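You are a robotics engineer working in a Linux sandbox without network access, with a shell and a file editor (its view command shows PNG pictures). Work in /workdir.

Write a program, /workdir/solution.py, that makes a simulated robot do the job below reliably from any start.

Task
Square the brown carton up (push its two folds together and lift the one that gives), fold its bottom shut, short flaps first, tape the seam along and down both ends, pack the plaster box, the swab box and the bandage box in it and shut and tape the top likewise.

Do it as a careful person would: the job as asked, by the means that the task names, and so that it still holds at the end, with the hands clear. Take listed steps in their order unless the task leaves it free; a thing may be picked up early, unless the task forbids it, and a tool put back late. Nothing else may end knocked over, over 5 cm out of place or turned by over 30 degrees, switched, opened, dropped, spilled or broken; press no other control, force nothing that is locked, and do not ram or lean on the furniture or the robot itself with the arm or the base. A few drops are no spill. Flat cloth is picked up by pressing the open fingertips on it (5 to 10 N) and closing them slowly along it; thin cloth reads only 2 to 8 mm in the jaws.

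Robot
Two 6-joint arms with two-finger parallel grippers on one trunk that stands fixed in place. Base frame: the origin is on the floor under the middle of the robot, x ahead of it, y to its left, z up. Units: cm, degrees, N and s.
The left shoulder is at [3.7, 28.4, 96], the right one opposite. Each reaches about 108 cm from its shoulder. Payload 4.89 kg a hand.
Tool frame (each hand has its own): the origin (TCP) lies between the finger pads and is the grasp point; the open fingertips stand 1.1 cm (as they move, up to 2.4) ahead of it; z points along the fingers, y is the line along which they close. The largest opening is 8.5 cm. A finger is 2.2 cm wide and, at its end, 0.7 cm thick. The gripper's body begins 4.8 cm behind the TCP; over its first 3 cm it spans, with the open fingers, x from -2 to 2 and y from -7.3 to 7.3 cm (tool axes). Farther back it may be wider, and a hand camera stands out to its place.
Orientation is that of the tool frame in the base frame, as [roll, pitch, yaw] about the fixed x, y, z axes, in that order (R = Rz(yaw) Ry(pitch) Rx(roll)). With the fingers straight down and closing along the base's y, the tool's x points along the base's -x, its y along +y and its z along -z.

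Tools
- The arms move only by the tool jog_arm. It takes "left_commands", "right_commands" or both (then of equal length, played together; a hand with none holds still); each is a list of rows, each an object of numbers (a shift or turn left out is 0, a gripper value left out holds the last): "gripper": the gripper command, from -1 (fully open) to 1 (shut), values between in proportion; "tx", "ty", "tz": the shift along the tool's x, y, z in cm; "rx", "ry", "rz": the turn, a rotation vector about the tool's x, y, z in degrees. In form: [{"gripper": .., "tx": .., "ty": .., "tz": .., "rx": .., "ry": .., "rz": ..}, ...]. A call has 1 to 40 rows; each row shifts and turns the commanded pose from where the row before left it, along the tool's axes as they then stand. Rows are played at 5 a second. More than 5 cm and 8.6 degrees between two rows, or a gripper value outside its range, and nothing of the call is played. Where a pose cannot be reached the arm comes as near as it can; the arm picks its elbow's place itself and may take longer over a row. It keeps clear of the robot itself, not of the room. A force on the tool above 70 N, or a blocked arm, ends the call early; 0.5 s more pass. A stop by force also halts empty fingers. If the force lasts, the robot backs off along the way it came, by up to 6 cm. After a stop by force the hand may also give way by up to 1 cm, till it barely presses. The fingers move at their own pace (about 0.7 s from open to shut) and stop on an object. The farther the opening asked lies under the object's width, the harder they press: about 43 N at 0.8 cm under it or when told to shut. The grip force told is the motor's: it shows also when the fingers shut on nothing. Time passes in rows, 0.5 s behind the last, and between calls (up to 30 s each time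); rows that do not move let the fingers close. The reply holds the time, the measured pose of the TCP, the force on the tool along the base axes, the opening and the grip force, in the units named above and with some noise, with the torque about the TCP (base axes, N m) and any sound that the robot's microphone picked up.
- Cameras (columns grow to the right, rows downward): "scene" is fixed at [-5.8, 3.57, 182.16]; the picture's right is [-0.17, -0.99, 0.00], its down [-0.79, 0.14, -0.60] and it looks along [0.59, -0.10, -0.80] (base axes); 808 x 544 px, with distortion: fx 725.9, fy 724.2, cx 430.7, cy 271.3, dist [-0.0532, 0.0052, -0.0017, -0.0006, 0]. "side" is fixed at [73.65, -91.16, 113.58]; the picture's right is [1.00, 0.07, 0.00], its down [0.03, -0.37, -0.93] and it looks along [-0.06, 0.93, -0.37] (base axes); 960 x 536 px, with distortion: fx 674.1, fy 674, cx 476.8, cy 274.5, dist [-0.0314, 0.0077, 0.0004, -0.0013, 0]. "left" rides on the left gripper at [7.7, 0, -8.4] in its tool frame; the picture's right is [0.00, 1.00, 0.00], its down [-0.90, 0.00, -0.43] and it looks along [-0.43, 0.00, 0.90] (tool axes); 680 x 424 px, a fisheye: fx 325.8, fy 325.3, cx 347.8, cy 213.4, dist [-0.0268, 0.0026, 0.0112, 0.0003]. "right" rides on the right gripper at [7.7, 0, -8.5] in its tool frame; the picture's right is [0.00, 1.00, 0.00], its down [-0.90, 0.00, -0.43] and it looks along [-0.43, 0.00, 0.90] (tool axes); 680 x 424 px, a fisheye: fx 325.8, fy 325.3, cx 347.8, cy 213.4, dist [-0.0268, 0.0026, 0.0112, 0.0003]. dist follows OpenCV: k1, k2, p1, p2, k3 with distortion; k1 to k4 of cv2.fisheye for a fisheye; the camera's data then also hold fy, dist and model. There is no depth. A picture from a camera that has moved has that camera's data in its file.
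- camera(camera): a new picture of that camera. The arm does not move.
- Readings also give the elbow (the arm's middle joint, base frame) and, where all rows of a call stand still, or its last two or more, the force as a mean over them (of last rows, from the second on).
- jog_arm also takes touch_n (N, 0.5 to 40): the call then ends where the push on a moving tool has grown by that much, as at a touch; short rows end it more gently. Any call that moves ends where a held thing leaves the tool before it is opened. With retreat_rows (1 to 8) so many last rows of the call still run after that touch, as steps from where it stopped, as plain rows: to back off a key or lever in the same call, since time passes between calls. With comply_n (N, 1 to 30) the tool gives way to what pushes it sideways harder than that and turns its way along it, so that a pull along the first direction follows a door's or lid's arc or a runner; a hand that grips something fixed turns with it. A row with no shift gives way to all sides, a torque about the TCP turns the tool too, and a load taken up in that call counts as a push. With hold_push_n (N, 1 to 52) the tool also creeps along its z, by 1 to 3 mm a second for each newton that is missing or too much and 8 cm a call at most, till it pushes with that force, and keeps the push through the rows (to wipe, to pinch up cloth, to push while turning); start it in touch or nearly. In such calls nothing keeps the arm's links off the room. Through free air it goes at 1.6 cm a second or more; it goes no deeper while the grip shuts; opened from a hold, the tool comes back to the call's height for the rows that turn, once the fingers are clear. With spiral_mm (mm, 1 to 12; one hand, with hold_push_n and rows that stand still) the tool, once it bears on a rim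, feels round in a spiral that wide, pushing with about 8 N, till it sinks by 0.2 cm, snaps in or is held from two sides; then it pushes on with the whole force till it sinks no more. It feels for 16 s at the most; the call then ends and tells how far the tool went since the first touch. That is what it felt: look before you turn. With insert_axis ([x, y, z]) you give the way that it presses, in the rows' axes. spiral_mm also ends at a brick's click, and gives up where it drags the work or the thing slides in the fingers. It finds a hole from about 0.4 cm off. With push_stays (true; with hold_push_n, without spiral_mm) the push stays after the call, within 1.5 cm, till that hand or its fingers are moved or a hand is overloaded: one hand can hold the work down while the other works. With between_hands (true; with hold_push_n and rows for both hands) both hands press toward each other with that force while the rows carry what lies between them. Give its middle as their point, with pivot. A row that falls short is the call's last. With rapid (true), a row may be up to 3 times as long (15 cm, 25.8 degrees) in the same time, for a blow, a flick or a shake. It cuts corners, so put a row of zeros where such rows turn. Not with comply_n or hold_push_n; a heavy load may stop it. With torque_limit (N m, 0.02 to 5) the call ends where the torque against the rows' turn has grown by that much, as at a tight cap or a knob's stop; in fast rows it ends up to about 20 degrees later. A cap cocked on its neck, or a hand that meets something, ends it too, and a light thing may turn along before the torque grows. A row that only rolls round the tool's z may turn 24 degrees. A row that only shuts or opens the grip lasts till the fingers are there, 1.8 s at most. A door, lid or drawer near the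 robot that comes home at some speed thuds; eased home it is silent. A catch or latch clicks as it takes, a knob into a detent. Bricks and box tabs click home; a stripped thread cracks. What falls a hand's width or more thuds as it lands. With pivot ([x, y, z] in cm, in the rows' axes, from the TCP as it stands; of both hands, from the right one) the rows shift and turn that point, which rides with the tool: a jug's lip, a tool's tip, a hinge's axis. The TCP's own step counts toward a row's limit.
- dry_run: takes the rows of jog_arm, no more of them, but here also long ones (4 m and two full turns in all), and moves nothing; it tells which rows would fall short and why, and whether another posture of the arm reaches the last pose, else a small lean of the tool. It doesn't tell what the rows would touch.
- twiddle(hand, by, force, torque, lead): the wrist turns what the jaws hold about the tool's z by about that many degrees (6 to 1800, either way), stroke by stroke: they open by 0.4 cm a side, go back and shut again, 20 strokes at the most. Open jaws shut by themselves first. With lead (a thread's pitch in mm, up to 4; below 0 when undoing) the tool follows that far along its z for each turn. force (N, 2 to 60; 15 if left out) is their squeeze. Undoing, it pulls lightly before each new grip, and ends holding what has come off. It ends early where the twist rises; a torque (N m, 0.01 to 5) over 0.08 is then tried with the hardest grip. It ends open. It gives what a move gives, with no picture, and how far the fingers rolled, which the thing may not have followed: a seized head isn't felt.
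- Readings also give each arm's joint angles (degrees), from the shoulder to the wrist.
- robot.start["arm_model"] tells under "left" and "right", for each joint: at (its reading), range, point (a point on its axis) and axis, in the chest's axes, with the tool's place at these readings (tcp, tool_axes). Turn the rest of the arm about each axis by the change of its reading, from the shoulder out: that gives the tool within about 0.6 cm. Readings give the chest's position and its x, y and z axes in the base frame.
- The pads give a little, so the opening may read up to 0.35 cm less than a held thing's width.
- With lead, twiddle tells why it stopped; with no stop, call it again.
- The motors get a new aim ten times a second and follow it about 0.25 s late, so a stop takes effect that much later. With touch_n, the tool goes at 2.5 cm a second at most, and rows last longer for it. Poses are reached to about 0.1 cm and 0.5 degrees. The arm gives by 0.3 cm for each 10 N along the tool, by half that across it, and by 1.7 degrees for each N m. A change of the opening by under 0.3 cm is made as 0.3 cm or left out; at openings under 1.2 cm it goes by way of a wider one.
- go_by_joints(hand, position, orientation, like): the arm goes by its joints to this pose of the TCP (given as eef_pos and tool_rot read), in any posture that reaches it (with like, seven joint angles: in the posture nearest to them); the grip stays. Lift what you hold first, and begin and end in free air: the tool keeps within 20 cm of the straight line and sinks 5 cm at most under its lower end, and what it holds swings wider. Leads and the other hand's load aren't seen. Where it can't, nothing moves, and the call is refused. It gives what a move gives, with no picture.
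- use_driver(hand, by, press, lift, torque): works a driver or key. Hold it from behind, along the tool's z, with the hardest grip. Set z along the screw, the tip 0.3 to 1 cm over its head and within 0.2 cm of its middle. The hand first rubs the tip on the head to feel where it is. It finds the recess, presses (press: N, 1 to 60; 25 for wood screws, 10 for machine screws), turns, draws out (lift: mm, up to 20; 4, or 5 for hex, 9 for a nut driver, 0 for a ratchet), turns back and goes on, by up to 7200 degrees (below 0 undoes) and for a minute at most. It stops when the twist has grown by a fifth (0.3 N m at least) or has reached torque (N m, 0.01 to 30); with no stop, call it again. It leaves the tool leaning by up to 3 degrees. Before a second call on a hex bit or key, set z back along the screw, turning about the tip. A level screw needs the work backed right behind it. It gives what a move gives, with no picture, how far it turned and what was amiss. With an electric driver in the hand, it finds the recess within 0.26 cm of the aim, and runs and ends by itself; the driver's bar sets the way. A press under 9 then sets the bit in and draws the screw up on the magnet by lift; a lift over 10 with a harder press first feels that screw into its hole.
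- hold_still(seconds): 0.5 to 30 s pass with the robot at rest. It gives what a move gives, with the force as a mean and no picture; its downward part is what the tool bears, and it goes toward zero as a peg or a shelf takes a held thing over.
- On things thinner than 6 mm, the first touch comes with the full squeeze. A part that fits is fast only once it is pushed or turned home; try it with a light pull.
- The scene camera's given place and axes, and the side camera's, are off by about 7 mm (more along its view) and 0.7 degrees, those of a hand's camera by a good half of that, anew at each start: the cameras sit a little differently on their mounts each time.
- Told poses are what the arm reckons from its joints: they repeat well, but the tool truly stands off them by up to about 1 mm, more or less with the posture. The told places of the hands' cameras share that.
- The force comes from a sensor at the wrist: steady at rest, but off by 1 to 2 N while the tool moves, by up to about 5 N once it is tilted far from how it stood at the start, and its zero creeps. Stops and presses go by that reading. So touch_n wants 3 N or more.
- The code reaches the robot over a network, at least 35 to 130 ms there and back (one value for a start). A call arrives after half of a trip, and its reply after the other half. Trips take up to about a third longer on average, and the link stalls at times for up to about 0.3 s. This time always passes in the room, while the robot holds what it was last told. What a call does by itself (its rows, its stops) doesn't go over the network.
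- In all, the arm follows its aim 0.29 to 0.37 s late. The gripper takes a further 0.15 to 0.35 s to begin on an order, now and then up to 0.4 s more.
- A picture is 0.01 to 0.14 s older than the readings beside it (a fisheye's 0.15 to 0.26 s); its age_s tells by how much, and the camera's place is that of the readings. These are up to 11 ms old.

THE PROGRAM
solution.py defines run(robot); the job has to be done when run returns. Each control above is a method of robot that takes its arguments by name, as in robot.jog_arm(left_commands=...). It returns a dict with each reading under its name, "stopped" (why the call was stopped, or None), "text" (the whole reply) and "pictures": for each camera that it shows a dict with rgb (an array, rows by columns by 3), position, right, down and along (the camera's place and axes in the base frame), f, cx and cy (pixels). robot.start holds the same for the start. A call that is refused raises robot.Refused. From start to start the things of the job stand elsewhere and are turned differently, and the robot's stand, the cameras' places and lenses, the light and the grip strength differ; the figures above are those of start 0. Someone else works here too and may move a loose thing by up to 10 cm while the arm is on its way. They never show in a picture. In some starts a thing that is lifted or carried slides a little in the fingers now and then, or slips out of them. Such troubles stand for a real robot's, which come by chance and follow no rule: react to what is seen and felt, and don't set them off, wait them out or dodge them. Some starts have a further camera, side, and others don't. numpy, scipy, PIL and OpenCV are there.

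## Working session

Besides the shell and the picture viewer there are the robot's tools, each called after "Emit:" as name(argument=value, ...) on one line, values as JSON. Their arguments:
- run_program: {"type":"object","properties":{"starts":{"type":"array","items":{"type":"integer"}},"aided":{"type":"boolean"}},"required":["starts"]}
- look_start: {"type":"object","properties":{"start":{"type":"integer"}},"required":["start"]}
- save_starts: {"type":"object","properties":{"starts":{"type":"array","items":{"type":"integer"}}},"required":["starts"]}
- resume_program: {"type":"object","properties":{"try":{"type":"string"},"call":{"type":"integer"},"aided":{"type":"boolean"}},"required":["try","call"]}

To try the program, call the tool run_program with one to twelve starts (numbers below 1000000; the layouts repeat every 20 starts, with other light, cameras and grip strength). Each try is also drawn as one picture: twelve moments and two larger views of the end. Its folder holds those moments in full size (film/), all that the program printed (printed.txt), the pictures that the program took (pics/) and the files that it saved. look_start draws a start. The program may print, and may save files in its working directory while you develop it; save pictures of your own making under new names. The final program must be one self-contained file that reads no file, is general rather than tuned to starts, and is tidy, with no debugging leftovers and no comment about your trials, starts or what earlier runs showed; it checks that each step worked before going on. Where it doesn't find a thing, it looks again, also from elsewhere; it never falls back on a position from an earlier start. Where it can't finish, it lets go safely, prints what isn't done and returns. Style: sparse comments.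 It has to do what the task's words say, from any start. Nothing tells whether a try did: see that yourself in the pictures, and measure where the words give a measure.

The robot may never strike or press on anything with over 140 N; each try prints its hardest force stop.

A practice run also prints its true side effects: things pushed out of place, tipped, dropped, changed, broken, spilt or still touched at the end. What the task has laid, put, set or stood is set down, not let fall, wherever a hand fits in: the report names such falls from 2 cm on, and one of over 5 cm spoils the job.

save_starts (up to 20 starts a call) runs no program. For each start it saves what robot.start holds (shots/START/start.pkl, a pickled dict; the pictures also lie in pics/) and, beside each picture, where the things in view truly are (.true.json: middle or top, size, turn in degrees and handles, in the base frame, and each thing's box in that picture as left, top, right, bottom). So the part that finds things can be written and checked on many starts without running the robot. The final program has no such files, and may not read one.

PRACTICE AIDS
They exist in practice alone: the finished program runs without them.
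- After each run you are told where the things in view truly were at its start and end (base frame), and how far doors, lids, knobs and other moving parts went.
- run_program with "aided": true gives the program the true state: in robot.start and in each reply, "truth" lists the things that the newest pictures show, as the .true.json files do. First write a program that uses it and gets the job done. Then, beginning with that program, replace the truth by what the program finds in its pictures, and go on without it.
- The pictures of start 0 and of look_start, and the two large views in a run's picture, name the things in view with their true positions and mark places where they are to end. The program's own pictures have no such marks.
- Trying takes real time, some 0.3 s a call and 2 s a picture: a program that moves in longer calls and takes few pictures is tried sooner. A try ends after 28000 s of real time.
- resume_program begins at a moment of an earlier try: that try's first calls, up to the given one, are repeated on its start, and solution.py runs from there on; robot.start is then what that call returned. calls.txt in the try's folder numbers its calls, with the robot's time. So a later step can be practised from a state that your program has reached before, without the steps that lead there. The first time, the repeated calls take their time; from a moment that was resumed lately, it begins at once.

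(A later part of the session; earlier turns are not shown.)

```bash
                return size[2]
        raise Failed('cannot get the ' + name + ' into the carton')

    def packed(self, name, view):
        found = [(area, apply(inv(self.mouth), middle)) for area, middle, _ in patches(view, name, self.mouth[2, 3] - 5)]
        note('PACKED', found)
        return any(area > 8 and abs(u) < LONG / 2 and abs(v) < SHORT / 2 for area, (u, v, _) in found)

    def work(self):
        self.survey()
        self.square()
        self.choose_place()
        self.turn('standing')
        self.seal('capped')
        self.turn('lying')
        self.turn('open')
        self.splay()
        floor = BOARD - DEEP
        height = self.pack('plaster box', floor)
        self.pack('swab box', floor)
        self.pack('bandage box', floor + height)
        self.see('splayed')
        self.seal('shut')
E
python3 - <<'E'
s=open('/workdir/src/dev.py').read()
s=s.replace("a.pose('right') @ inv(ROLLER @ HELD) @ shift(0, 0, 2.9)","a.pose('right') @ inv(GRASP) @ shift(0, 0, 2.9)")
s=s.replace("def note(*a):\n","def note(*a):\n    if a[0] == 'plan' and (a[2] > .6 or sys._getframe(3).f_code.co_name == 'choose_place'): return\n").replace("np.set_print","import sys\nnp.set_print")
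open('/workdir/src/dev.py','w').write(s)
s=open('/workdir/dev/sim.py').read()
s=s.replace("s.enter(name,T,t['size']); return","s.enter(name,T,*(GUN_PARTS if name==GUN else [(t['size'],(0,0))])); return")
s=s.replace("def plan(self,what,paths,but=('carton',),more=()):","def plan(self,what,paths,but=('carton',),more=(),still=None,load=None):").replace("Job.plan(self,what,paths,but,more)","Job.plan(self,what,paths,but,more,still,load)").replace("self.arms.load[hand]","(load or self.arms.load).get(hand,())")
s=s.replace("[n for n in self.loose if n not in but]","[n for n in self.loose if n not in but for _ in self.loose[n]]")
s=s.replace("if os.environ.get('WHY','~') in what:","if os.environ.get('WHY','~') in what and not getattr(self,'choosing',0):")
s=s.replace("    def taped(","    def choose_place(s):\n        s.choosing=1; Job.choose_place(s); s.choosing=0\n    def taped(")
s=s.replace("if a[0]=='route' or a[0]=='plan' and (V or a[2]<limit) else None","if a[0] in('route','PLACE') or a[0]=='plan' and (V or a[2]<limit) and not getattr(DEV['job'],'choosing',0) else None")
s=s.replace("g['probe']=","g['find_held_gun']=lambda v,G:(G,1)\ng['probe']=")
open('/workdir/dev/sim.py','w').write(s)
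s=open('/workdir/dev/fake.py').read()
s=s.replace("s.now.update(stopped=None,text='')","s.now.update(stopped='touch' if 'touch_n' in kw else None,text='')")
s=s.replace("        s.rows+=len(","        gl,gr=s.now['left_finger_gap'],s.now['right_finger_gap']; s.n=getattr(s,'n',0)+1\n        for h in s.log: s.now[h+'_ft_force']=[0,0,0]\n        if abs(gl-5)<.1 and left_commands and right_commands and len(left_commands)==3: s.now['left_ft_force']=[-20,20,0]\n        s.rows+=len(")
open('/workdir/dev/fake.py','w').write(s)
E
time python3 dev/sim.py
```

```text
0 rows 1858 ease 0.25 1.02 room 3.6 2.1 apart 4.5 | PLACE 0.22 [-11.  -20.1] 0 | pack the swab box 0.25 
1 rows 1792 ease 1.28 1.27 room 2.2 2.1 apart 4.5 | PLACE 0.69 [ -8.  -20.1] 0
2 rows 1810 ease 1.21 1.11 room 1.4 2.1 apart 4.5 | PLACE 0.45 [ -8.  -20.1] 0
3 rows 1160 ease 1.28 -0.95 room 3.2 2.1 apart 2.7 | PLACE -0.95 [ -5.  -20.1] 0 | fold the front flap 0.06  | route -0.77 | fold the back flap 0.06  | route -0.39 | take the gun 0.25  | hold the carton from behind -6.68  | turn the carton over 0.1  | fold the front flap -0.48  | FAILED no way for the arms to fold the front flap
4 rows 1823 ease 0.61 1.01 room 2.2 2.1 apart 4.5 | PLACE 0.52 [ -8.  -18.1] 10
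5 rows 1828 ease 0.33 0.82 room 3.9 2.1 apart 4.5 | PLACE 0.01 [-11.  -20.1] 0 | pack the swab box 0.33 
6 rows 1825 ease 1.51 1.01 room 3.5 2.1 apart 4.5 | PLACE -0.88 [ -5.  -20.1] 0 | hold the carton from behind 0.29 
7 rows 1835 ease 1.38 1.22 room 2.8 2.1 apart 4.5 | PLACE 0.62 [ -8.  -20.1] 0
8 rows 1810 ease 1.51 0.63 room 3.2 2.1 apart 4.5 | PLACE -0.04 [-11.  -20.1] 0
9 rows 480 ease 0.02 0.31 room 5.7 4.0 apart 4.5 | square the carton 0.31  | PLACE -0.88 [ -8.  -20.1] 0 | take the gun -0.26  | FAILED no way for the arms to take the gun
10 rows 1810 ease 1.69 1.16 room 2.4 2.1 apart 4.5 | PLACE -0.12 [-11.  -20.1] 0 | turn the carton over 0.35 
11 rows 1829 ease 1.08 1.10 room 1.7 2.1 apart 4.5 | PLACE 0.56 [ -8.  -20.1] 0
12 rows 1814 ease 0.73 1.02 room 3.3 2.1 apart 4.5 | PLACE -0.88 [ -5.  -20.1] 0 | hold the carton from behind 0.29 
13 rows 1780 ease 1.69 1.00 room 1.5 2.1 apart 4.5 | PLACE 0.49 [ -8.  -20.1] 0
14 rows 1834 ease 0.48 1.00 room 3.3 2.1 apart 4.5 | PLACE 0.47 [ -8.  -20.1] 0
15 rows 1898 ease -0.35 0.69 room 2.7 2.1 apart 3.3 | PLACE -0.88 [ -5.  -20.1] 0 | fold the short flaps 0.37  | hold the carton from behind 0.3  | hold the carton from behind 0.29 
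16 rows 1817 ease 1.70 0.66 room 1.9 2.1 apart 4.5 | PLACE -0.05 [-11.  -20.1] 0
17 rows 1820 ease 1.10 1.03 room 3.0 2.6 apart 4.5 | PLACE -0.88 [ -5.  -20.1] 0
18 rows 1858 ease -0.43 0.29 room 1.6 2.1 apart 2.9 | PLACE -0.88 [ -5.  -20.1] 0 | fold the short flaps 0.28  | hold the carton from behind 0.29 
19 rows 1838 ease 1.10 0.73 room 3.9 2.1 apart 4.3 | PLACE 0.09 [ -8.  -20.1] 0
real	3m0.176s
user	2m58.576s
sys	0m0.810s
```

```bash
cd /workdir && wc -l src/*.py && cat mk.sh
```

```text
  341 src/core.py
   80 src/dev.py
  331 src/eyes.py
    2 src/lay.py
  681 src/steps.py
   11 src/t1.py
   23 src/t2.py
   46 src/t3.py
   12 src/t4.py
   11 src/t5.py
   22 src/t6.py
 1560 total
#!/bin/bash
cd /workdir; cat $(for n in "$@"; do echo src/$n.py; done) > solution.py
```

```bash
cd /workdir && cat src/core.py
```

```text
"""Squares a flat carton up, shuts and tapes its bottom, packs three boxes and shuts and tapes its top."""
import itertools
import re
from functools import partial

import cv2
import numpy as np
from numpy.linalg import inv, norm
from scipy.spatial.transform import Rotation

X, Y, Z = np.eye(3)
HANDS = ('left', 'right')
SIGN = {'left': -1, 'right': 1}


class Failed(Exception):
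    """A step did not work."""


# ---------------------------------------------------------------- geometry

def sin(a):
    return np.sin(np.radians(a))


def cos(a):
    return np.cos(np.radians(a))


def unit(v):
    return np.asarray(v, float) / norm(v)


def wrap(a, period=360):
    return (a + period / 2) % period - period / 2


def shift(*v):
    T = np.eye(4)
    T[:3, 3] = v[0] if len(v) == 1 else v
    return T


def spin(axis, angle=1.0):
    T = np.eye(4)
    T[:3, :3] = Rotation.from_rotvec(np.asarray(axis, float) * angle, degrees=True).as_matrix()
    return T


def turn_of(T):
    return Rotation.from_matrix(T[:3, :3]).as_rotvec(degrees=True)


def apply(T, points):
    return np.asarray(points, float) @ T[:3, :3].T + T[:3, 3]


def flat(x, y, z, yaw):
    return shift(x, y, z) @ spin(Z, yaw)


def yaw_of(T):
    return np.degrees(np.arctan2(T[1, 0], T[0, 0]))


def tool(along, camera_side, at, point=(0, 0, 0)):
    """The hand's pose with its fingers `along` and its own `point` lying `at`."""
    z = unit(along)
    y = unit(np.cross(z, camera_side))
    T = np.eye(4)
    T[:3, :3] = np.column_stack([np.cross(y, z), y, z])
    T[:3, 3] = np.asarray(at, float) - T[:3, :3] @ point
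    return T


def between(A, B, t):
    T = A @ spin(turn_of(inv(A) @ B), t)
    T[:3, 3] = A[:3, 3] + t * (B[:3, 3] - A[:3, 3])
    return T


def leaning(x, y=0):
    """The way of fingers that point down from a hand leaning by these angles toward x and y."""
    return -unit([np.tan(np.radians(x)), np.tan(np.radians(y)), 1])


def press(along, camera_side, points, at, normal):
    """The hand's pose with the foremost of its `points` lying `at` a face with this normal."""
    R = tool(along, camera_side, (0, 0, 0))
    points = apply(R, points)
    depth = points @ normal
    weights = np.exp((depth.min() - depth) / 0.3)
    point = weights @ points / weights.sum()
    return shift(at - point + normal * (point @ normal - depth.min())) @ R


def fingertips(gap, sides=(-1, 1)):
    return [(x, s * (gap / 2 + y), tip(gap)) for x in (-1.1, 1.1) for y in (0, 0.7) for s in sides]


def tip(gap):
    """How far the fingertips stand ahead of the TCP at this opening."""
    return np.sqrt(5.72 ** 2 - (gap / 2 - 0.55) ** 2) - 3.26


def block(T, size):
    return inv(T), np.asarray(size, float) / 2


def clearance(centres, radii, blocks):
    """For each pose, the least distance of its balls from the blocks."""
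    least = np.full(len(centres), 50.0)
    for T, half in blocks:
        d = np.abs(apply(T, centres)) - half
        d = norm(np.maximum(d, 0), axis=-1) + np.minimum(d.max(-1), 0)
        least = np.minimum(least, (d - radii).min(1))
    return least


# ---------------------------------------------------------------- arms

UPPER, FORE, SIDE, WRIST, HAND = 42.5, 39.2, 13.4, 10.0, 24.2
SHOULDER = {h: np.array([6.0, -42.0 * s, 96.0]) for h, s in SIGN.items()}
BEAM = block(shift(0, 0, 40), (32, 112, 80))
PALM = np.array([(0, 0, -14, 4), (8, 0, -10.2, 2.8), (-3.8, 0, -10.5, 2.3), (0, 0, -8, 3),
                 (0, 5.4, -8, 2), (0, -5.4, -8, 2)])
FINGERS = np.array([(0, y, z, r) for y in (-3.5, 0, 3.5) for z, r in ((0.5, 1.8), (-3.5, 2.4))])


class Posture:
    """An arm at each of some poses: joint angles, balls that enclose it, and its ease (1 good, 0 at a limit)."""

    def __init__(self, hand, poses, extra=()):
        poses = np.asarray(poses)
        s, x, z = SIGN[hand], poses[:, :3, 0], poses[:, :3, 2]
        wrist = poses[:, :3, 3] - HAND * z - SHOULDER[hand]
        radius = np.maximum(norm(wrist[:, :2], axis=1), SIDE + 0.1)
        pan = np.arctan2(wrist[:, 1], wrist[:, 0]) - s * np.arcsin(SIDE / radius)
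        out = np.stack([np.cos(pan), np.sin(pan), 0 * pan], 1)
        across = np.cross(Z, out)
        bend = np.arccos(np.clip(s * (z * across).sum(1), -1, 1))
        pitch = np.arctan2(-(z * out).sum(1), -z[:, 2])
        link = np.cos(pitch)[:, None] * out - np.sin(pitch)[:, None] * Z
        end = wrist - WRIST * link - s * SIDE * across
        length = norm(end, axis=1)
        elbow = np.arccos(np.clip((length ** 2 - UPPER ** 2 - FORE ** 2) / (2 * UPPER * FORE), -1, 1))
        lift = (np.arctan2((end * out).sum(1), end[:, 2])
                - np.arctan2(FORE * np.sin(elbow), UPPER + FORE * np.cos(elbow)))
        roll = s * np.arctan2((np.cross(-link, x) * z).sum(1), -(link * x).sum(1))
        q = np.degrees(np.stack([pan, lift, elbow, lift + elbow - pitch, bend, np.unwrap(roll)], 1))
        self.q = q
        self.ease = np.min([(UPPER + FORE - 0.3 - length) / 3, (radius - 22) / 8, (162 - q[:, 2]) / 10,
                            (268 - q[:, 3]) / 15, (q[:, 3] + 10) / 20, (80 - np.abs(q[:, 4] - 90)) / 15,
                            (172 - np.abs(q[:, 5])) / 10], 0)
        joint = UPPER * (np.sin(lift)[:, None] * out + np.cos(lift)[:, None] * Z)
        balls = [(s * 13.8 * across + joint * t, 6) for t in np.linspace(0.2, 1, 6)]
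        balls += [(joint + (end - joint) * t, 5.8 - 1.3 * t) for t in np.linspace(0, 1, 8)]
        balls += [(end + s * SIDE * across * t, 4.6) for t in (0.5, 1)]
        balls += [(wrist + link * t, 4.6) for t in (-12.5, -5)] + [(wrist + z * t, 4.6) for t in (-2.5, 0, 5)]
        own = np.vstack([PALM, *extra])
        self.centres = np.concatenate([np.stack([c for c, _ in balls], 1) + SHOULDER[hand],
                                       np.einsum('nij,kj->nki', poses[:, :3, :3], own[:, :3]) + poses[:, None, :3, 3]], 1)
        self.radii = np.concatenate([[r for _, r in balls], own[:, 3]])

    def room(self, blocks):
        return clearance(self.centres, self.radii, blocks)

    def apart(self, other):
        d = norm(self.centres[:, 6:, None] - other.centres[:, None, 6:], axis=-1)
        return (d - self.radii[6:, None] - other.radii[6:]).min((1, 2))

    def merit(self, blocks):
        return min(1.0, self.ease.min(), self.room(blocks).min() / 3)


def choose(options, blocks, extra=None, keep=12):
    """Of each hand's options (cost, poses, note) those that go best together; gives the merit and the notes."""
    ranked = []
    for hand, some in options.items():
        rated = []
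        for cost, poses, note in some:
            posture = Posture(hand, poses, (extra or {}).get(hand, ()))
            rated.append((posture.merit(blocks), cost, posture, note))
        ranked.append(sorted(rated, key=lambda r: r[1] - r[0])[:keep])
    best = None
    for picks in itertools.product(*ranked):
        merit, cost = min(p[0] for p in picks), sum(p[1] for p in picks)
        if best and merit - cost <= best[0]:
            continue
        if len(picks) == 2:
            merit = min(merit, (picks[0][2].apart(picks[1][2]).min() - 1) / 4)
        if not best or merit - cost > best[0]:
            best = merit - cost, merit, {h: p[3] for h, p in zip(options, picks)}
    return best[1:]


def swing(hand, A, B, n, before=(), after=()):
    """Poses from A to B, between those before and after, that roll the wrist the way its joint allows."""
    axis = np.cross(A[:3, 2], B[:3, 2])
    tilt = axis / max(norm(axis), 1e-9) * np.degrees(np.arctan2(norm(axis), A[:3, 2] @ B[:3, 2]))
    roll = turn_of(inv(spin(tilt) @ A) @ B)[2]
    times = np.linspace(0, 1, n + 1)

    def path(by):
        poses = np.array([spin(tilt, t) @ A @ spin(Z, by * t) for t in times])
        poses[:, :3, 3] = A[:3, 3] + times[:, None] * (B[:3, 3] - A[:3, 3])
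        return [*before, *poses, *after]

    poses = path(roll)
    last = Posture(hand, poses).q[-1, 5]
    if abs(last) > 180:
        poses = path(roll - 360 * np.sign(last) * SIGN[hand])
    return poses[1:]


class Arms:
    def __init__(self, robot):
        self.robot = robot
        self.last = dict(robot.start)
        self.aim = {h: self.pose(h) for h in HANDS}
        self.load = {h: () for h in HANDS}
        self.holding = set()
        self.heard = []

    def pose(self, hand):
        T = shift(self.last[hand + '_eef_pos'])
        T[:3, :3] = Rotation.from_euler('xyz', self.last[hand + '_tool_rot'], degrees=True).as_matrix()
        return T

    def force(self, hand):
        return np.array(self.last[hand + '_ft_force'], float)

    def gap(self, hand):
        return self.last[hand + '_finger_gap']

    def settle(self, *hands):
        for h in hands or HANDS:
            self.aim[h] = self.pose(h)

    def move(self, paths, step=3.0, turn=7.0, gap=None, rest=0, **options):
        """Takes the hands through their poses together; gives the reason if the move was cut short."""
        paths = {h: [self.aim[h], *np.reshape(p, (-1, 4, 4))] for h, p in paths.items()}
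        rows = {h: [] for h in paths}
        for k in range(1, max(map(len, paths.values()))):
            legs = {h: (p[min(k - 1, len(p) - 1)], p[min(k, len(p) - 1)]) for h, p in paths.items()}
            n = max(max(norm(B[:3, 3] - A[:3, 3]) / step, norm(turn_of(inv(A) @ B)) / turn) for A, B in legs.values())
            n = max(1, int(np.ceil(n - 1e-6)))
            for h, (A, B) in legs.items():
                rows[h] += [between(A, B, i / n) for i in range(1, n + 1)]
        for h in rows:
            rows[h] += [rows[h][-1]] * rest
        for first in range(0, max(map(len, rows.values())), 40):
            commands = {}
            for h in rows:
                commands[h + '_commands'] = []
                for T in rows[h][first:first + 40]:
                    D, self.aim[h] = inv(self.aim[h]) @ T, T
                    row = dict(zip(('tx', 'ty', 'tz', 'rx', 'ry', 'rz'), map(float, [*D[:3, 3], *turn_of(D)])))
                    if gap is not None:
                        row['gripper'] = float(np.clip(1 - (gap[h] if isinstance(gap, dict) else gap) / 4.25, -1, 1))
                    commands[h + '_commands'].append(row)
            reply = self.robot.jog_arm(**commands, **options)
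            self.last.update(reply)
            self.heard += re.findall(r'\w+', ''.join(re.findall(r'heard: (.*)', reply['text'])))
            trouble = reply['stopped'] or ('out of reach' if 'out of reach' in reply['text'] else None)
            if trouble:
                self.settle(*rows)
                if 'left the tool' in trouble and not any(h + ' hand' in trouble for h in self.holding):
                    row = first + int(re.search(r'row (\d+)', trouble).group(1)) - 1
                    return self.move({h: r[row:] or r[-1:] for h, r in rows.items()}, step, turn, gap, **options)
                return trouble
        return None

    def go(self, paths, **how):
        trouble = self.move(paths, **how)
        if trouble:
            raise Failed(trouble)

    def bear(self, hand, force):
        """Presses straight down, and keeps doing so while the other hand works."""
        down = -self.aim[hand][2, :3]
        self.go({hand: self.aim[hand]}, rest=5, hold_push_n=force, insert_axis=down.tolist(), push_stays=True)
        self.settle(hand)

    def grip(self, gap, *hands):
        self.move({h: self.aim[h] for h in hands}, gap=gap, rest=4)

    def take(self, gap, *hands):
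        self.grip(gap, *hands)
        self.holding |= set(hands)

    def release(self, gap, *hands):
        self.holding -= set(hands)
        self.load.update({h: () for h in hands})
        self.grip(gap, *hands)

    def back_off(self, by, *hands, **how):
        self.settle(*hands)
        self.go({h: self.aim[h] @ shift(0, 0, -by) for h in hands}, **how)

    def route(self, start, goals, blocks):
        """The hands' paths through free air, by way of places high enough to clear the blocks and each other."""
        ends = {h: (start[h], goals.get(h, start[h])) for h in HANDS}
        best = None
        for rise, draw in ((0, 0), (6, 0), (12, 0), (12, 8), (20, 8), (20, 16), (30, 12), (30, 24)):
            paths = {}
            for h, (A, B) in ends.items():
                if h not in goals:
                    paths[h] = [A] * 18
                    continue
                top = max(A[2, 3], B[2, 3], min(A[2, 3], B[2, 3]) + rise) if rise else 0
                over = []
                for T in (A, B):
                    home = unit((SHOULDER[h] - T[:3, 3]) * (1, 1, 0)) * draw
                    over.append(shift(home + Z * max(0, top - T[2, 3])) @ T)
                paths[h] = swing(h, *over, 12, [between(A, over[0], t) for t in (0, 0.3, 0.6)],
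                                 [between(over[1], B, t) for t in (0.4, 0.7, 1)])
            postures = {h: Posture(h, [ends[h][0], *paths[h]], (FINGERS, *self.load[h])) for h in HANDS}
            measures = [(postures['left'].apart(postures['right']) - 1) / 4]
            for h in goals:
                measures += [postures[h].ease, postures[h].room(blocks) / 3]
            worst = min(m.min() - min(1, m[0], m[-1]) for m in measures) - rise / 300 - draw / 300
            if not best or worst > best[0]:
                best = worst, {h: paths[h] for h in goals}
        return best

    def travel(self, goals, blocks, gap=None, step=4.0):
        self.settle(*goals)
        worst, paths = self.route(self.aim, goals, blocks)
        stages = [paths]
        if len(goals) == 2 and worst < -0.3:
            for order in (HANDS, HANDS[::-1]):
                a = self.route(self.aim, {order[0]: goals[order[0]]}, blocks)
                b = self.route({**self.aim, order[0]: goals[order[0]]}, {order[1]: goals[order[1]]}, blocks)
                if min(a[0], b[0]) > worst:
                    worst, stages = min(a[0], b[0]), [a[1], b[1]]
        note('route', round(worst, 2)) if worst < -0.25 else None
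        for paths in stages:
            moved = [k for k in range(18) if any(
                not np.allclose(p[k], p[k - 1] if k else self.aim[h], atol=1e-3) for h, p in paths.items())]
            self.go({h: [p[k] for k in moved or [0]] for h, p in paths.items()}, step=step, turn=8.3, gap=gap, rest=1)
```

```bash
cd /workdir && sed -n 1,360p src/steps.py
```

```text
# ---------------------------------------------------------------- the job

GUN = 'tape gun'
GUN_PARTS = (((12.6, 2.2, 4.3), (-8.8, -1.7)), ((10.6, 10.6, 5.8), (3.35, 0.95)), ((8, 5, 5.8), (11.5, -4)))
ROLLER = shift(14.2, -5.05, 2.9)
GRASP = tool((sin(41), 0, -cos(41)), -X, (-4.7, -1.71, 2.85))
GUN_BALLS = np.array([(14.2, -5, 4.4, 1.6), (14.2, -5, 1.4, 1.6), (10.2, -2, 2.9, 3), (3.4, 1, 2.9, 5.4),
                      (-4.8, -1.7, 2.9, 2.2), (-8.8, -1.7, 2.9, 2.2), (-13.3, -1.7, 2.9, 2.2)])
GUN_BALLS[:, :3] = apply(inv(GRASP), GUN_BALLS[:, :3])
SLOTS = {'plaster box': 5, 'swab box': -5, 'bandage box': 4.5}


def up(by, T):
    return shift(0, 0, by) @ T


def on_flap(outward, angle, radius, clear=0.0, inner=False):
    """A point on a flap that is folded in by this angle, and its normal, seen from the middle of the opening."""
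    hinge = LONG / 2 * outward - BOARD * Z if outward[0] else SHORT / 2 * outward
    along, face = cos(angle) * Z - sin(angle) * outward, sin(angle) * Z + cos(angle) * outward
    if inner:
        return hinge + radius * along - clear * face, -face
    return hinge + radius * along + (BOARD + clear) * face, face


def alike(A, B, period=360):
    return norm((A - B)[:2, 3]) < 1.2 and abs(wrap(yaw_of(A) - yaw_of(B), period)) < 6


class Job:
    def __init__(self, robot):
        self.arms = Arms(robot)
        self.fixed = [BEAM]
        self.loose, self.places, self.offset = {}, {}, {}
        self.touched = False
        self.held = GRASP
        self.merits = []

    # ------------------------------------------------------------ the room

    def furnish(self, L):
        """The table, the wall, its rail and the leaflet, from the middle of the leaflet's foot."""
        self.table = L
        self.fixed = [BEAM, block(L @ shift(0, -5, -36), (160, 50, 72)), block(L @ shift(0, 30, 50), (300, 20, 300)),
                      block(L @ shift(20, 16, 31), (100, 8, 3)), block(L @ LEAFLET @ shift(0, 2, 15), (43, 4, 31))]

    def enter(self, name, T, *parts):
        self.places[name] = T
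        self.loose[name] = [block(T @ shift(*middle, size[2] / 2), size) for size, middle in parts]

    def stand(self, stance, T):
        """Notes how and where the carton stands; T lies on the table under the middle of its walls."""
        size, middle, height = STANCES[stance]
        self.stance, self.middle, self.mouth = stance, up(height, T), up(height + DEEP / 2, T)
        self.enter('carton', T, (size, middle))

    def level(self, T):
        return up(self.table[2, 3] - T[2, 3], T)

    def on_table(self, point):
        u, v, _ = apply(inv(self.table), point)
        return abs(u) < 65 and -35 < v < 18

    def blocks(self, *but):
        return self.fixed + [b for name, parts in self.loose.items() if name not in but for b in parts]

    # ------------------------------------------------------------ moving

    def plan(self, what, paths, but=('carton',), more=(), still=None, load=None):
        """Picks for each hand the best of the paths that its function gives; a hand without one stays where it is."""
        options = {}
        for hand, (path, *choices) in paths.items():
            options[hand] = [(sum(c.index(v) for c, v in zip(choices, how)) / 100, path(*how), how)
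                             for how in itertools.product(*choices)]
        n = len(options[hand][0][1])
        for hand in set(HANDS) - set(options):
            options[hand] = [(0, [self.arms.pose(hand) if still is None else still] * n, None)]
        merit, picks = choose(options, self.blocks(*but) + list(more), load or self.arms.load, keep=20)
        note('plan', what, round(merit, 2), picks)
        self.merits.append(merit)
        if merit < -0.2:
            raise Failed('no way for the arms to ' + what)
        return {h: paths[h][0](*picks[h]) for h in paths}

    def travel(self, goals, **how):
        self.arms.travel(goals, self.blocks(), **how)

    def follow(self, paths, first, last=None, **how):
        self.arms.go({h: p[first:last] for h, p in paths.items()}, **how)

    def choose_place(self):
        """The spot near the table's front edge where the arms get best at the carton in all the steps to come."""
        rated, F, start = [], self.places['carton'], self.stance
        for yaw, u in itertools.product((0, -10, 10), (-5, -8, -2, -11)):
            self.place, self.merits = self.table @ flat(u, 9.2 + 11.4 * abs(sin(yaw)) - self.edge, 0, yaw), []
            try:
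                for stance in ('standing', 'lying', 'open'):
                    self.turning(stance)
                    self.stand(stance, self.place)
                    if stance != 'lying':
                        holding = self.back_flap(self.front_flap(self.short_flaps()['left'][-1])[-1])[-1]
                        self.bracing(holding)
                for name in BOXES:
                    self.packing(name, self.places[name], BOXES[name], BOARD - DEEP, up(60, self.place @ spin(X, 180)))
                rated.append((min(self.merits) - len(rated) / 100, self.place))
            except Failed:
                rated.append((len(self.merits) / 100 - 1, self.place))
            self.stand(start, F)
            if rated[-1][0] > 0.45:
                break
        merit, self.place = max(rated, key=lambda r: r[0])
        note('PLACE', round(merit, 2), (inv(self.table) @ self.place)[:2, 3].round(1), round(yaw_of(inv(self.table) @ self.place)))

    # ------------------------------------------------------------ looking

    def view(self, camera, reply=None):
        """A camera's picture, with the robot's own parts left out."""
        arms = self.arms
        reply = reply or arms.robot.camera(camera=camera)
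        arms.last.update(reply)
        picture = reply['pictures'][camera]
        if camera in HANDS and self.offset.get(camera, (0, 0))[1] < 0.5 and arms.gap(camera) > 8:
            found = camera_offset(picture, arms.pose(camera), arms.gap(camera))
            self.offset[camera] = max(found, self.offset.get(camera, found), key=lambda f: f[1])
        view = View(picture, self.offset[camera][0] if camera in self.offset else (0, 0, 0))
        for hand in HANDS:
            y, z = arms.gap(hand) / 2, tip(arms.gap(hand))
            fingers = [(0, s * (y + a), z - b, r) for s in (-1, 1)
                       for a, b, r in ((0.4, 0.8, 1.4), (0.6, 2.3, 1.5), (0.9, 4, 1.9), (1.2, 6, 2.5))]
            posture = Posture(hand, [arms.pose(hand)], (fingers,))
            view.hide(posture.centres[0], posture.radii)
        record(camera, reply, view)
        return view

    def look(self, targets, distance=42, slants=(35, 25, 45, 15), attempt=0):
        """Takes the hands' cameras to where they see their targets, and gives their views."""
        def pose(hand, slant, toward, side):
            ray = self.table[:3, :3] @ leaning(SIGN[hand] * slant, -toward)
            side = (self.table @ spin(Z, SIGN[hand] * side))[:3, :3] @ -Y
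            return [tool(ray, side, targets[hand] - (distance + 3 * attempt) * ray) @ spin(Y, 14) @ shift(-7.7, 0, 8.45)]

        towards = ((15, 25, 5, 35), (35, 30, 40, 20), (0, 5, -5, 15))[attempt % 3]
        paths = self.plan('look', {h: (partial(pose, h), slants, towards, (0, 45, -45, 90, -90)) for h in targets}, but=())
        self.travel({h: p[0] for h, p in paths.items()}, gap=8.5)
        return [self.view(h) for h in targets]

    def survey(self):
        """Finds the table by its leaflet, and the things on it."""
        arms = self.arms
        views = [self.view(camera, arms.robot.start) for camera in arms.robot.start['pictures']]
        for attempt in range(3):
            L, score = find_leaflet(views, TABLE)
            report('leaflet', L, score)
            if score > 0.35:
                break
            arms.go({h: shift(-6, -8 * SIGN[h], 6) @ arms.aim[h] for h in HANDS}, rest=1)
            views = [self.view(camera) for camera in arms.robot.start['pictures']]
        else:
            raise Failed('cannot make out the table')
        self.furnish(L)
        views = self.look({h: apply(L, (SIGN[h] * 30, -16, 0)) for h in HANDS}, 45, (5, 15, -5))
        self.furnish(settle_leaflet(views, L, 3)[0])
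        self.edge = find_edge(views, self.table)
        report('leaflet', self.table, self.edge)
        for name, side in ((GUN, 1), *[(name, -1) for name in BOXES]):
            self.places[name] = self.table @ shift(side * 32, -12, 0)
            self.spot(name, views)
        self.stand('flat', self.table @ shift(-6, -15, 0))

    def spot(self, name, views):
        """Finds the gun or a small box on the table; gives its pose and its size, or nothing."""
        if name == GUN:
            (T, score), size = find_gun(views, self.table[2, 3], self.on_table), None
        else:
            T, size, score = find_box(views, name, self.table[2, 3], self.on_table)
        report(name, T, score)
        if score > 0.55:
            self.enter(name, T, *(GUN_PARTS if name == GUN else [(size, (0, 0))]))
            return T, size

    def see(self, *stances, hands=HANDS):
        """Finds the carton in one of these stances."""
        for attempt in range(3):
            views = self.look({h: up(3, self.middle)[:3, 3] for h in hands}, attempt=attempt)
            views += [self.view(h) for h in HANDS if h not in hands]
            if self.recognise(views, *stances):
                return views
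        raise Failed('cannot make out the carton')

    def recognise(self, views, *stances):
        found = [(*find_carton(views, stance, self.level(self.middle)), stance) for stance in stances]
        T, angle, score, stance = max(found, key=lambda f: f[2])
        report('carton', T, [(f[3], round(float(f[2]), 2)) for f in found], stance, angle)
        if score > 0.4:
            self.stand(stance, T)
            self.angle = angle
        return score > 0.4

    def reach(self, name, hand, paths):
        """Takes a hand over a thing, and makes sure that it is still there; gives the hand's path and the thing's size."""
        before = None
        for attempt in range(5):
            places = {hand: up(3, self.places[name])[:3, 3]}
            found = self.spot(name, self.look(places, 32, (10, 0, 20, -10), 0 if before else attempt))
            if not found:
                continue
            poses = paths(*found)
            self.travel({hand: poses[0]})
            if before and alike(before[0], found[0], 180):
                return poses, found[1]
            before, again = found, self.spot(name, [self.view(hand)])
            if again and alike(again[0], found[0], 180):
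                return poses, found[1]
        raise Failed('cannot find the ' + name)

    # ------------------------------------------------------------ squaring

    def square(self):
        self.see('flat')
        for attempt in range(5):
            self.raise_walls(attempt)
            self.see('tube', 'flat')
            if abs(self.angle - 90) < 9:
                return
        raise Failed('the carton does not stay square')

    def raise_walls(self, attempt):
        """Pushes the carton's folds together, lifts the right one and creases the corners well past square."""
        start = min(self.angle, 80)
        arc = [(start, -1.5, 0), (start, 0, 0)] + [step for step in (
            (0, 0.8, 0), (8, 0.8, 0), (15, 0.7, 0), (25, 0.4, 0), (35, 0.2, 0), (47, 0.2, 0), (60, 0.2, 0), (70, 0.1, 0),
            (80, 0, 0.05), (88, 0, 0.25)) if step[0] >= start]

        def left():
            poses = []
            for angle, squeeze, _ in arc:
                lean = np.interp(angle, (50, 86), (8, 24))
                at = (-11 + min(squeeze, 0) - np.interp(angle, (50, 86), (0, 0.25)), 0, max(BOARD, 2.2 * sin(lean) + 0.05))
                poses.append(F @ tool(leaning(-lean), -X, at, (-1.1, 0, tip(5))))
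            return [up(6, poses[0]), *poses]

        def right(side, toward):
            poses = []
            for angle, squeeze, sink in arc:
                lean, angle = np.interp(angle, (30, 100), (18, 40)), max(angle, 2)
                at = (11 - squeeze + (SHORT - sink) * cos(angle), 0, BOARD + (SHORT - sink) * sin(angle))
                corner = (-1.1 * side, 0.7 * side * np.sign(toward), tip(0))
                poses.append(F @ shift(at) @ spin(X, toward) @ tool(leaning(lean), side * X, (0, 0, 0), corner))
            return [up(6, poses[0]), *poses]

        def on_top(angle, slide=0.0, clear=-0.3):
            at = np.array([SHORT * cos(angle) + slide - 1, 0, 2 * BOARD + SHORT * sin(angle) + clear])
            return F @ press(leaning(-25), -X, fingertips(5), at, Z)

        arms, F = self.arms, self.places['carton']
        choices = {'left': (left,), 'right': (right, (-1, 1), (0, 15, 25, 35))}
        paths = self.plan('square the carton', choices)
        self.travel({h: p[0] for h, p in paths.items()}, gap={'left': 5, 'right': 0})
        if self.stance == 'flat' and not attempt:
            views = [self.view(h) for h in HANDS]
        if not self.touched:
            self.feel_table(paths['left'][1])
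            F = self.level(F)
            paths = self.plan('square the carton', choices)
        self.follow(paths, 1, 2, step=1.5, rest=1)
        self.follow(paths, 2, 4, step=0.3, rest=2)
        probe('pushed')
        self.follow(paths, 4, step=1, rest=1)
        probe('raised')
        arms.go({'left': [shift(-F[:3, 0]) @ arms.aim['left'], on_top(88, -15, 2), on_top(88, 0, 2)]}, step=2.5)
        arms.go({'left': on_top(88)}, step=0.6, rest=2)
        arms.go({'left': [on_top(a) for a in (95, 102, 110, 118)]}, step=0.7, rest=1)
        arms.back_off(6, 'right')
        arms.go({'left': [on_top(126), on_top(133)]}, step=0.7, rest=22)
        probe('peak')
        arms.go({'left': [on_top(a, 0, 0) for a in (125, 115, 105)] + [on_top(95, 0, 0.6), on_top(90, 0, 4)]}, step=1.2)
        self.stand('tube', F)

    def feel_table(self, T):
        """Takes the table's height from a touch of the left hand near the pose T."""
        arms = self.arms
        T = shift(self.places['carton'][:3, 0] * -0.5) @ T
        arms.go({'left': up(1.5, T)}, step=2, rest=1)
        if not arms.move({'left': up(-2, T)}, step=0.15, touch_n=4):
            raise Failed('cannot feel the table')
        height = apply(arms.pose('left'), fingertips(5))[:, 2].min()
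        note('table', round(height, 2), 'seen', round(self.table[2, 3], 2), arms.force('left'))
        arms.go({'left': up(2, T)}, step=2)
        self.furnish(up(height - self.table[2, 3], self.table))
        self.touched = True

    # ------------------------------------------------------------ turning

    def turn(self, stance):
        """Tips the carton away by a quarter turn, into this stance at the working place."""
        before = self.stance
        for _ in range(3):
            self.quarter_turn(stance)
            self.see(stance, before)
            if self.stance == stance:
                return
        raise Failed('the carton does not turn over')

    def turning(self, stance):
        """The hands' paths: the left turns the carton by one end wall, about the right's fingertips on the other."""
        K, end = self.middle, up(STANCES[stance][2] + 0.1, self.place)
        top = max(K[2, 3], end[2, 3]) + 4
        states = [K] + [up(top - T[2, 3], T) @ spin(X, -90 * t)
                        for t in np.linspace(0, 1, 7) for T in [between(K, end, t)]] + [end @ spin(X, -90)]

        def path(s, frames, lean, start, roll):
            along = -s * sin(lean) * X + cos(lean) * (sin(start) * Y - cos(start) * Z)
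            side = cos(roll) * s * X + sin(roll) * unit(np.cross(along, X))
            grasp = [press(along, side, fingertips(5 if s < 0 else 0), s * (LONG / 2 + BOARD + clear) * X, s * X)
                     for clear in (2.5, 0)]
            return [up(4, frames[0] @ grasp[0]), frames[0] @ grasp[0], *[T @ grasp[1] for T in frames],
                    frames[-1] @ grasp[0], up(4, frames[-1] @ grasp[0])]

        level = [flat(*T[:3, 3], yaw_of(T)) for T in states]
        return states, self.plan('turn the carton over', {
            'left': (partial(path, -1, states), (45, 35, 55), (55, 45, 65, 35), (0,)),
            'right': (partial(path, 1, level), (38, 45, 32), (20, 35, 0, 50, -15), (25, -25, 100, -100))},
            load={'left': ([(0, -2.9, 1, 0.3), (0, 2.9, 1, 0.3)],)})

    def quarter_turn(self, stance):
        arms, (states, paths), along = self.arms, self.turning(stance), self.middle[:3, 0]
        self.travel({h: p[0] for h, p in paths.items()}, gap={'left': 5, 'right': 0})
        self.follow(paths, 1, 2, step=2)
        free = {h: arms.force(h) for h in HANDS}
        self.follow(paths, 2, 3, step=1, rest=1)
        squeeze = 0
        while True:
            push = np.mean([SIGN[h] * (arms.force(h) - free[h]) @ along for h in HANDS])
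            if push > 7 or squeeze > 1.3:
                break
            squeeze += np.clip((10 - push) / 45, 0.08, 0.25)
            arms.go({h: shift(-SIGN[h] * squeeze * along) @ p[2] for h, p in paths.items()}, rest=2)
        note('push', round(squeeze, 2), round(push, 1))
        if push <= 7:
            return arms.go({h: [p[1], p[0]] for h, p in paths.items()}, step=1.5)
        for h, p in paths.items():
            p[2:-2] = [shift(-SIGN[h] * squeeze * T[:3, 0]) @ pose for T, pose in zip(states, p[2:-2])]
        self.follow(paths, 3, -3, step=2, turn=5)
        self.follow(paths, -3, -2, step=1.2, rest=1)
        probe('turned')
        self.follow(paths, -2, step=1.5)
        self.stand(stance, self.place)

    # ------------------------------------------------------------ folding

    def short_flaps(self):
        """The hands' paths; the left's open fingers end on both short flaps."""
        C = self.mouth

        def left(side, back):
            arc = (0, 5.8, 2), (0, 5.8), (15, 5.8), (30, 5.8), (45, 6), (55, 6.2), (62, 6.4), (76, 6.4), (103, 6.1)
            poses = [C @ press(leaning(0, back), side * Y, fingertips(8.5, [-side]), *np.add(on_flap(-X, *f), [3.2 * Y, 0 * Y]))
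                     for f in arc]
```

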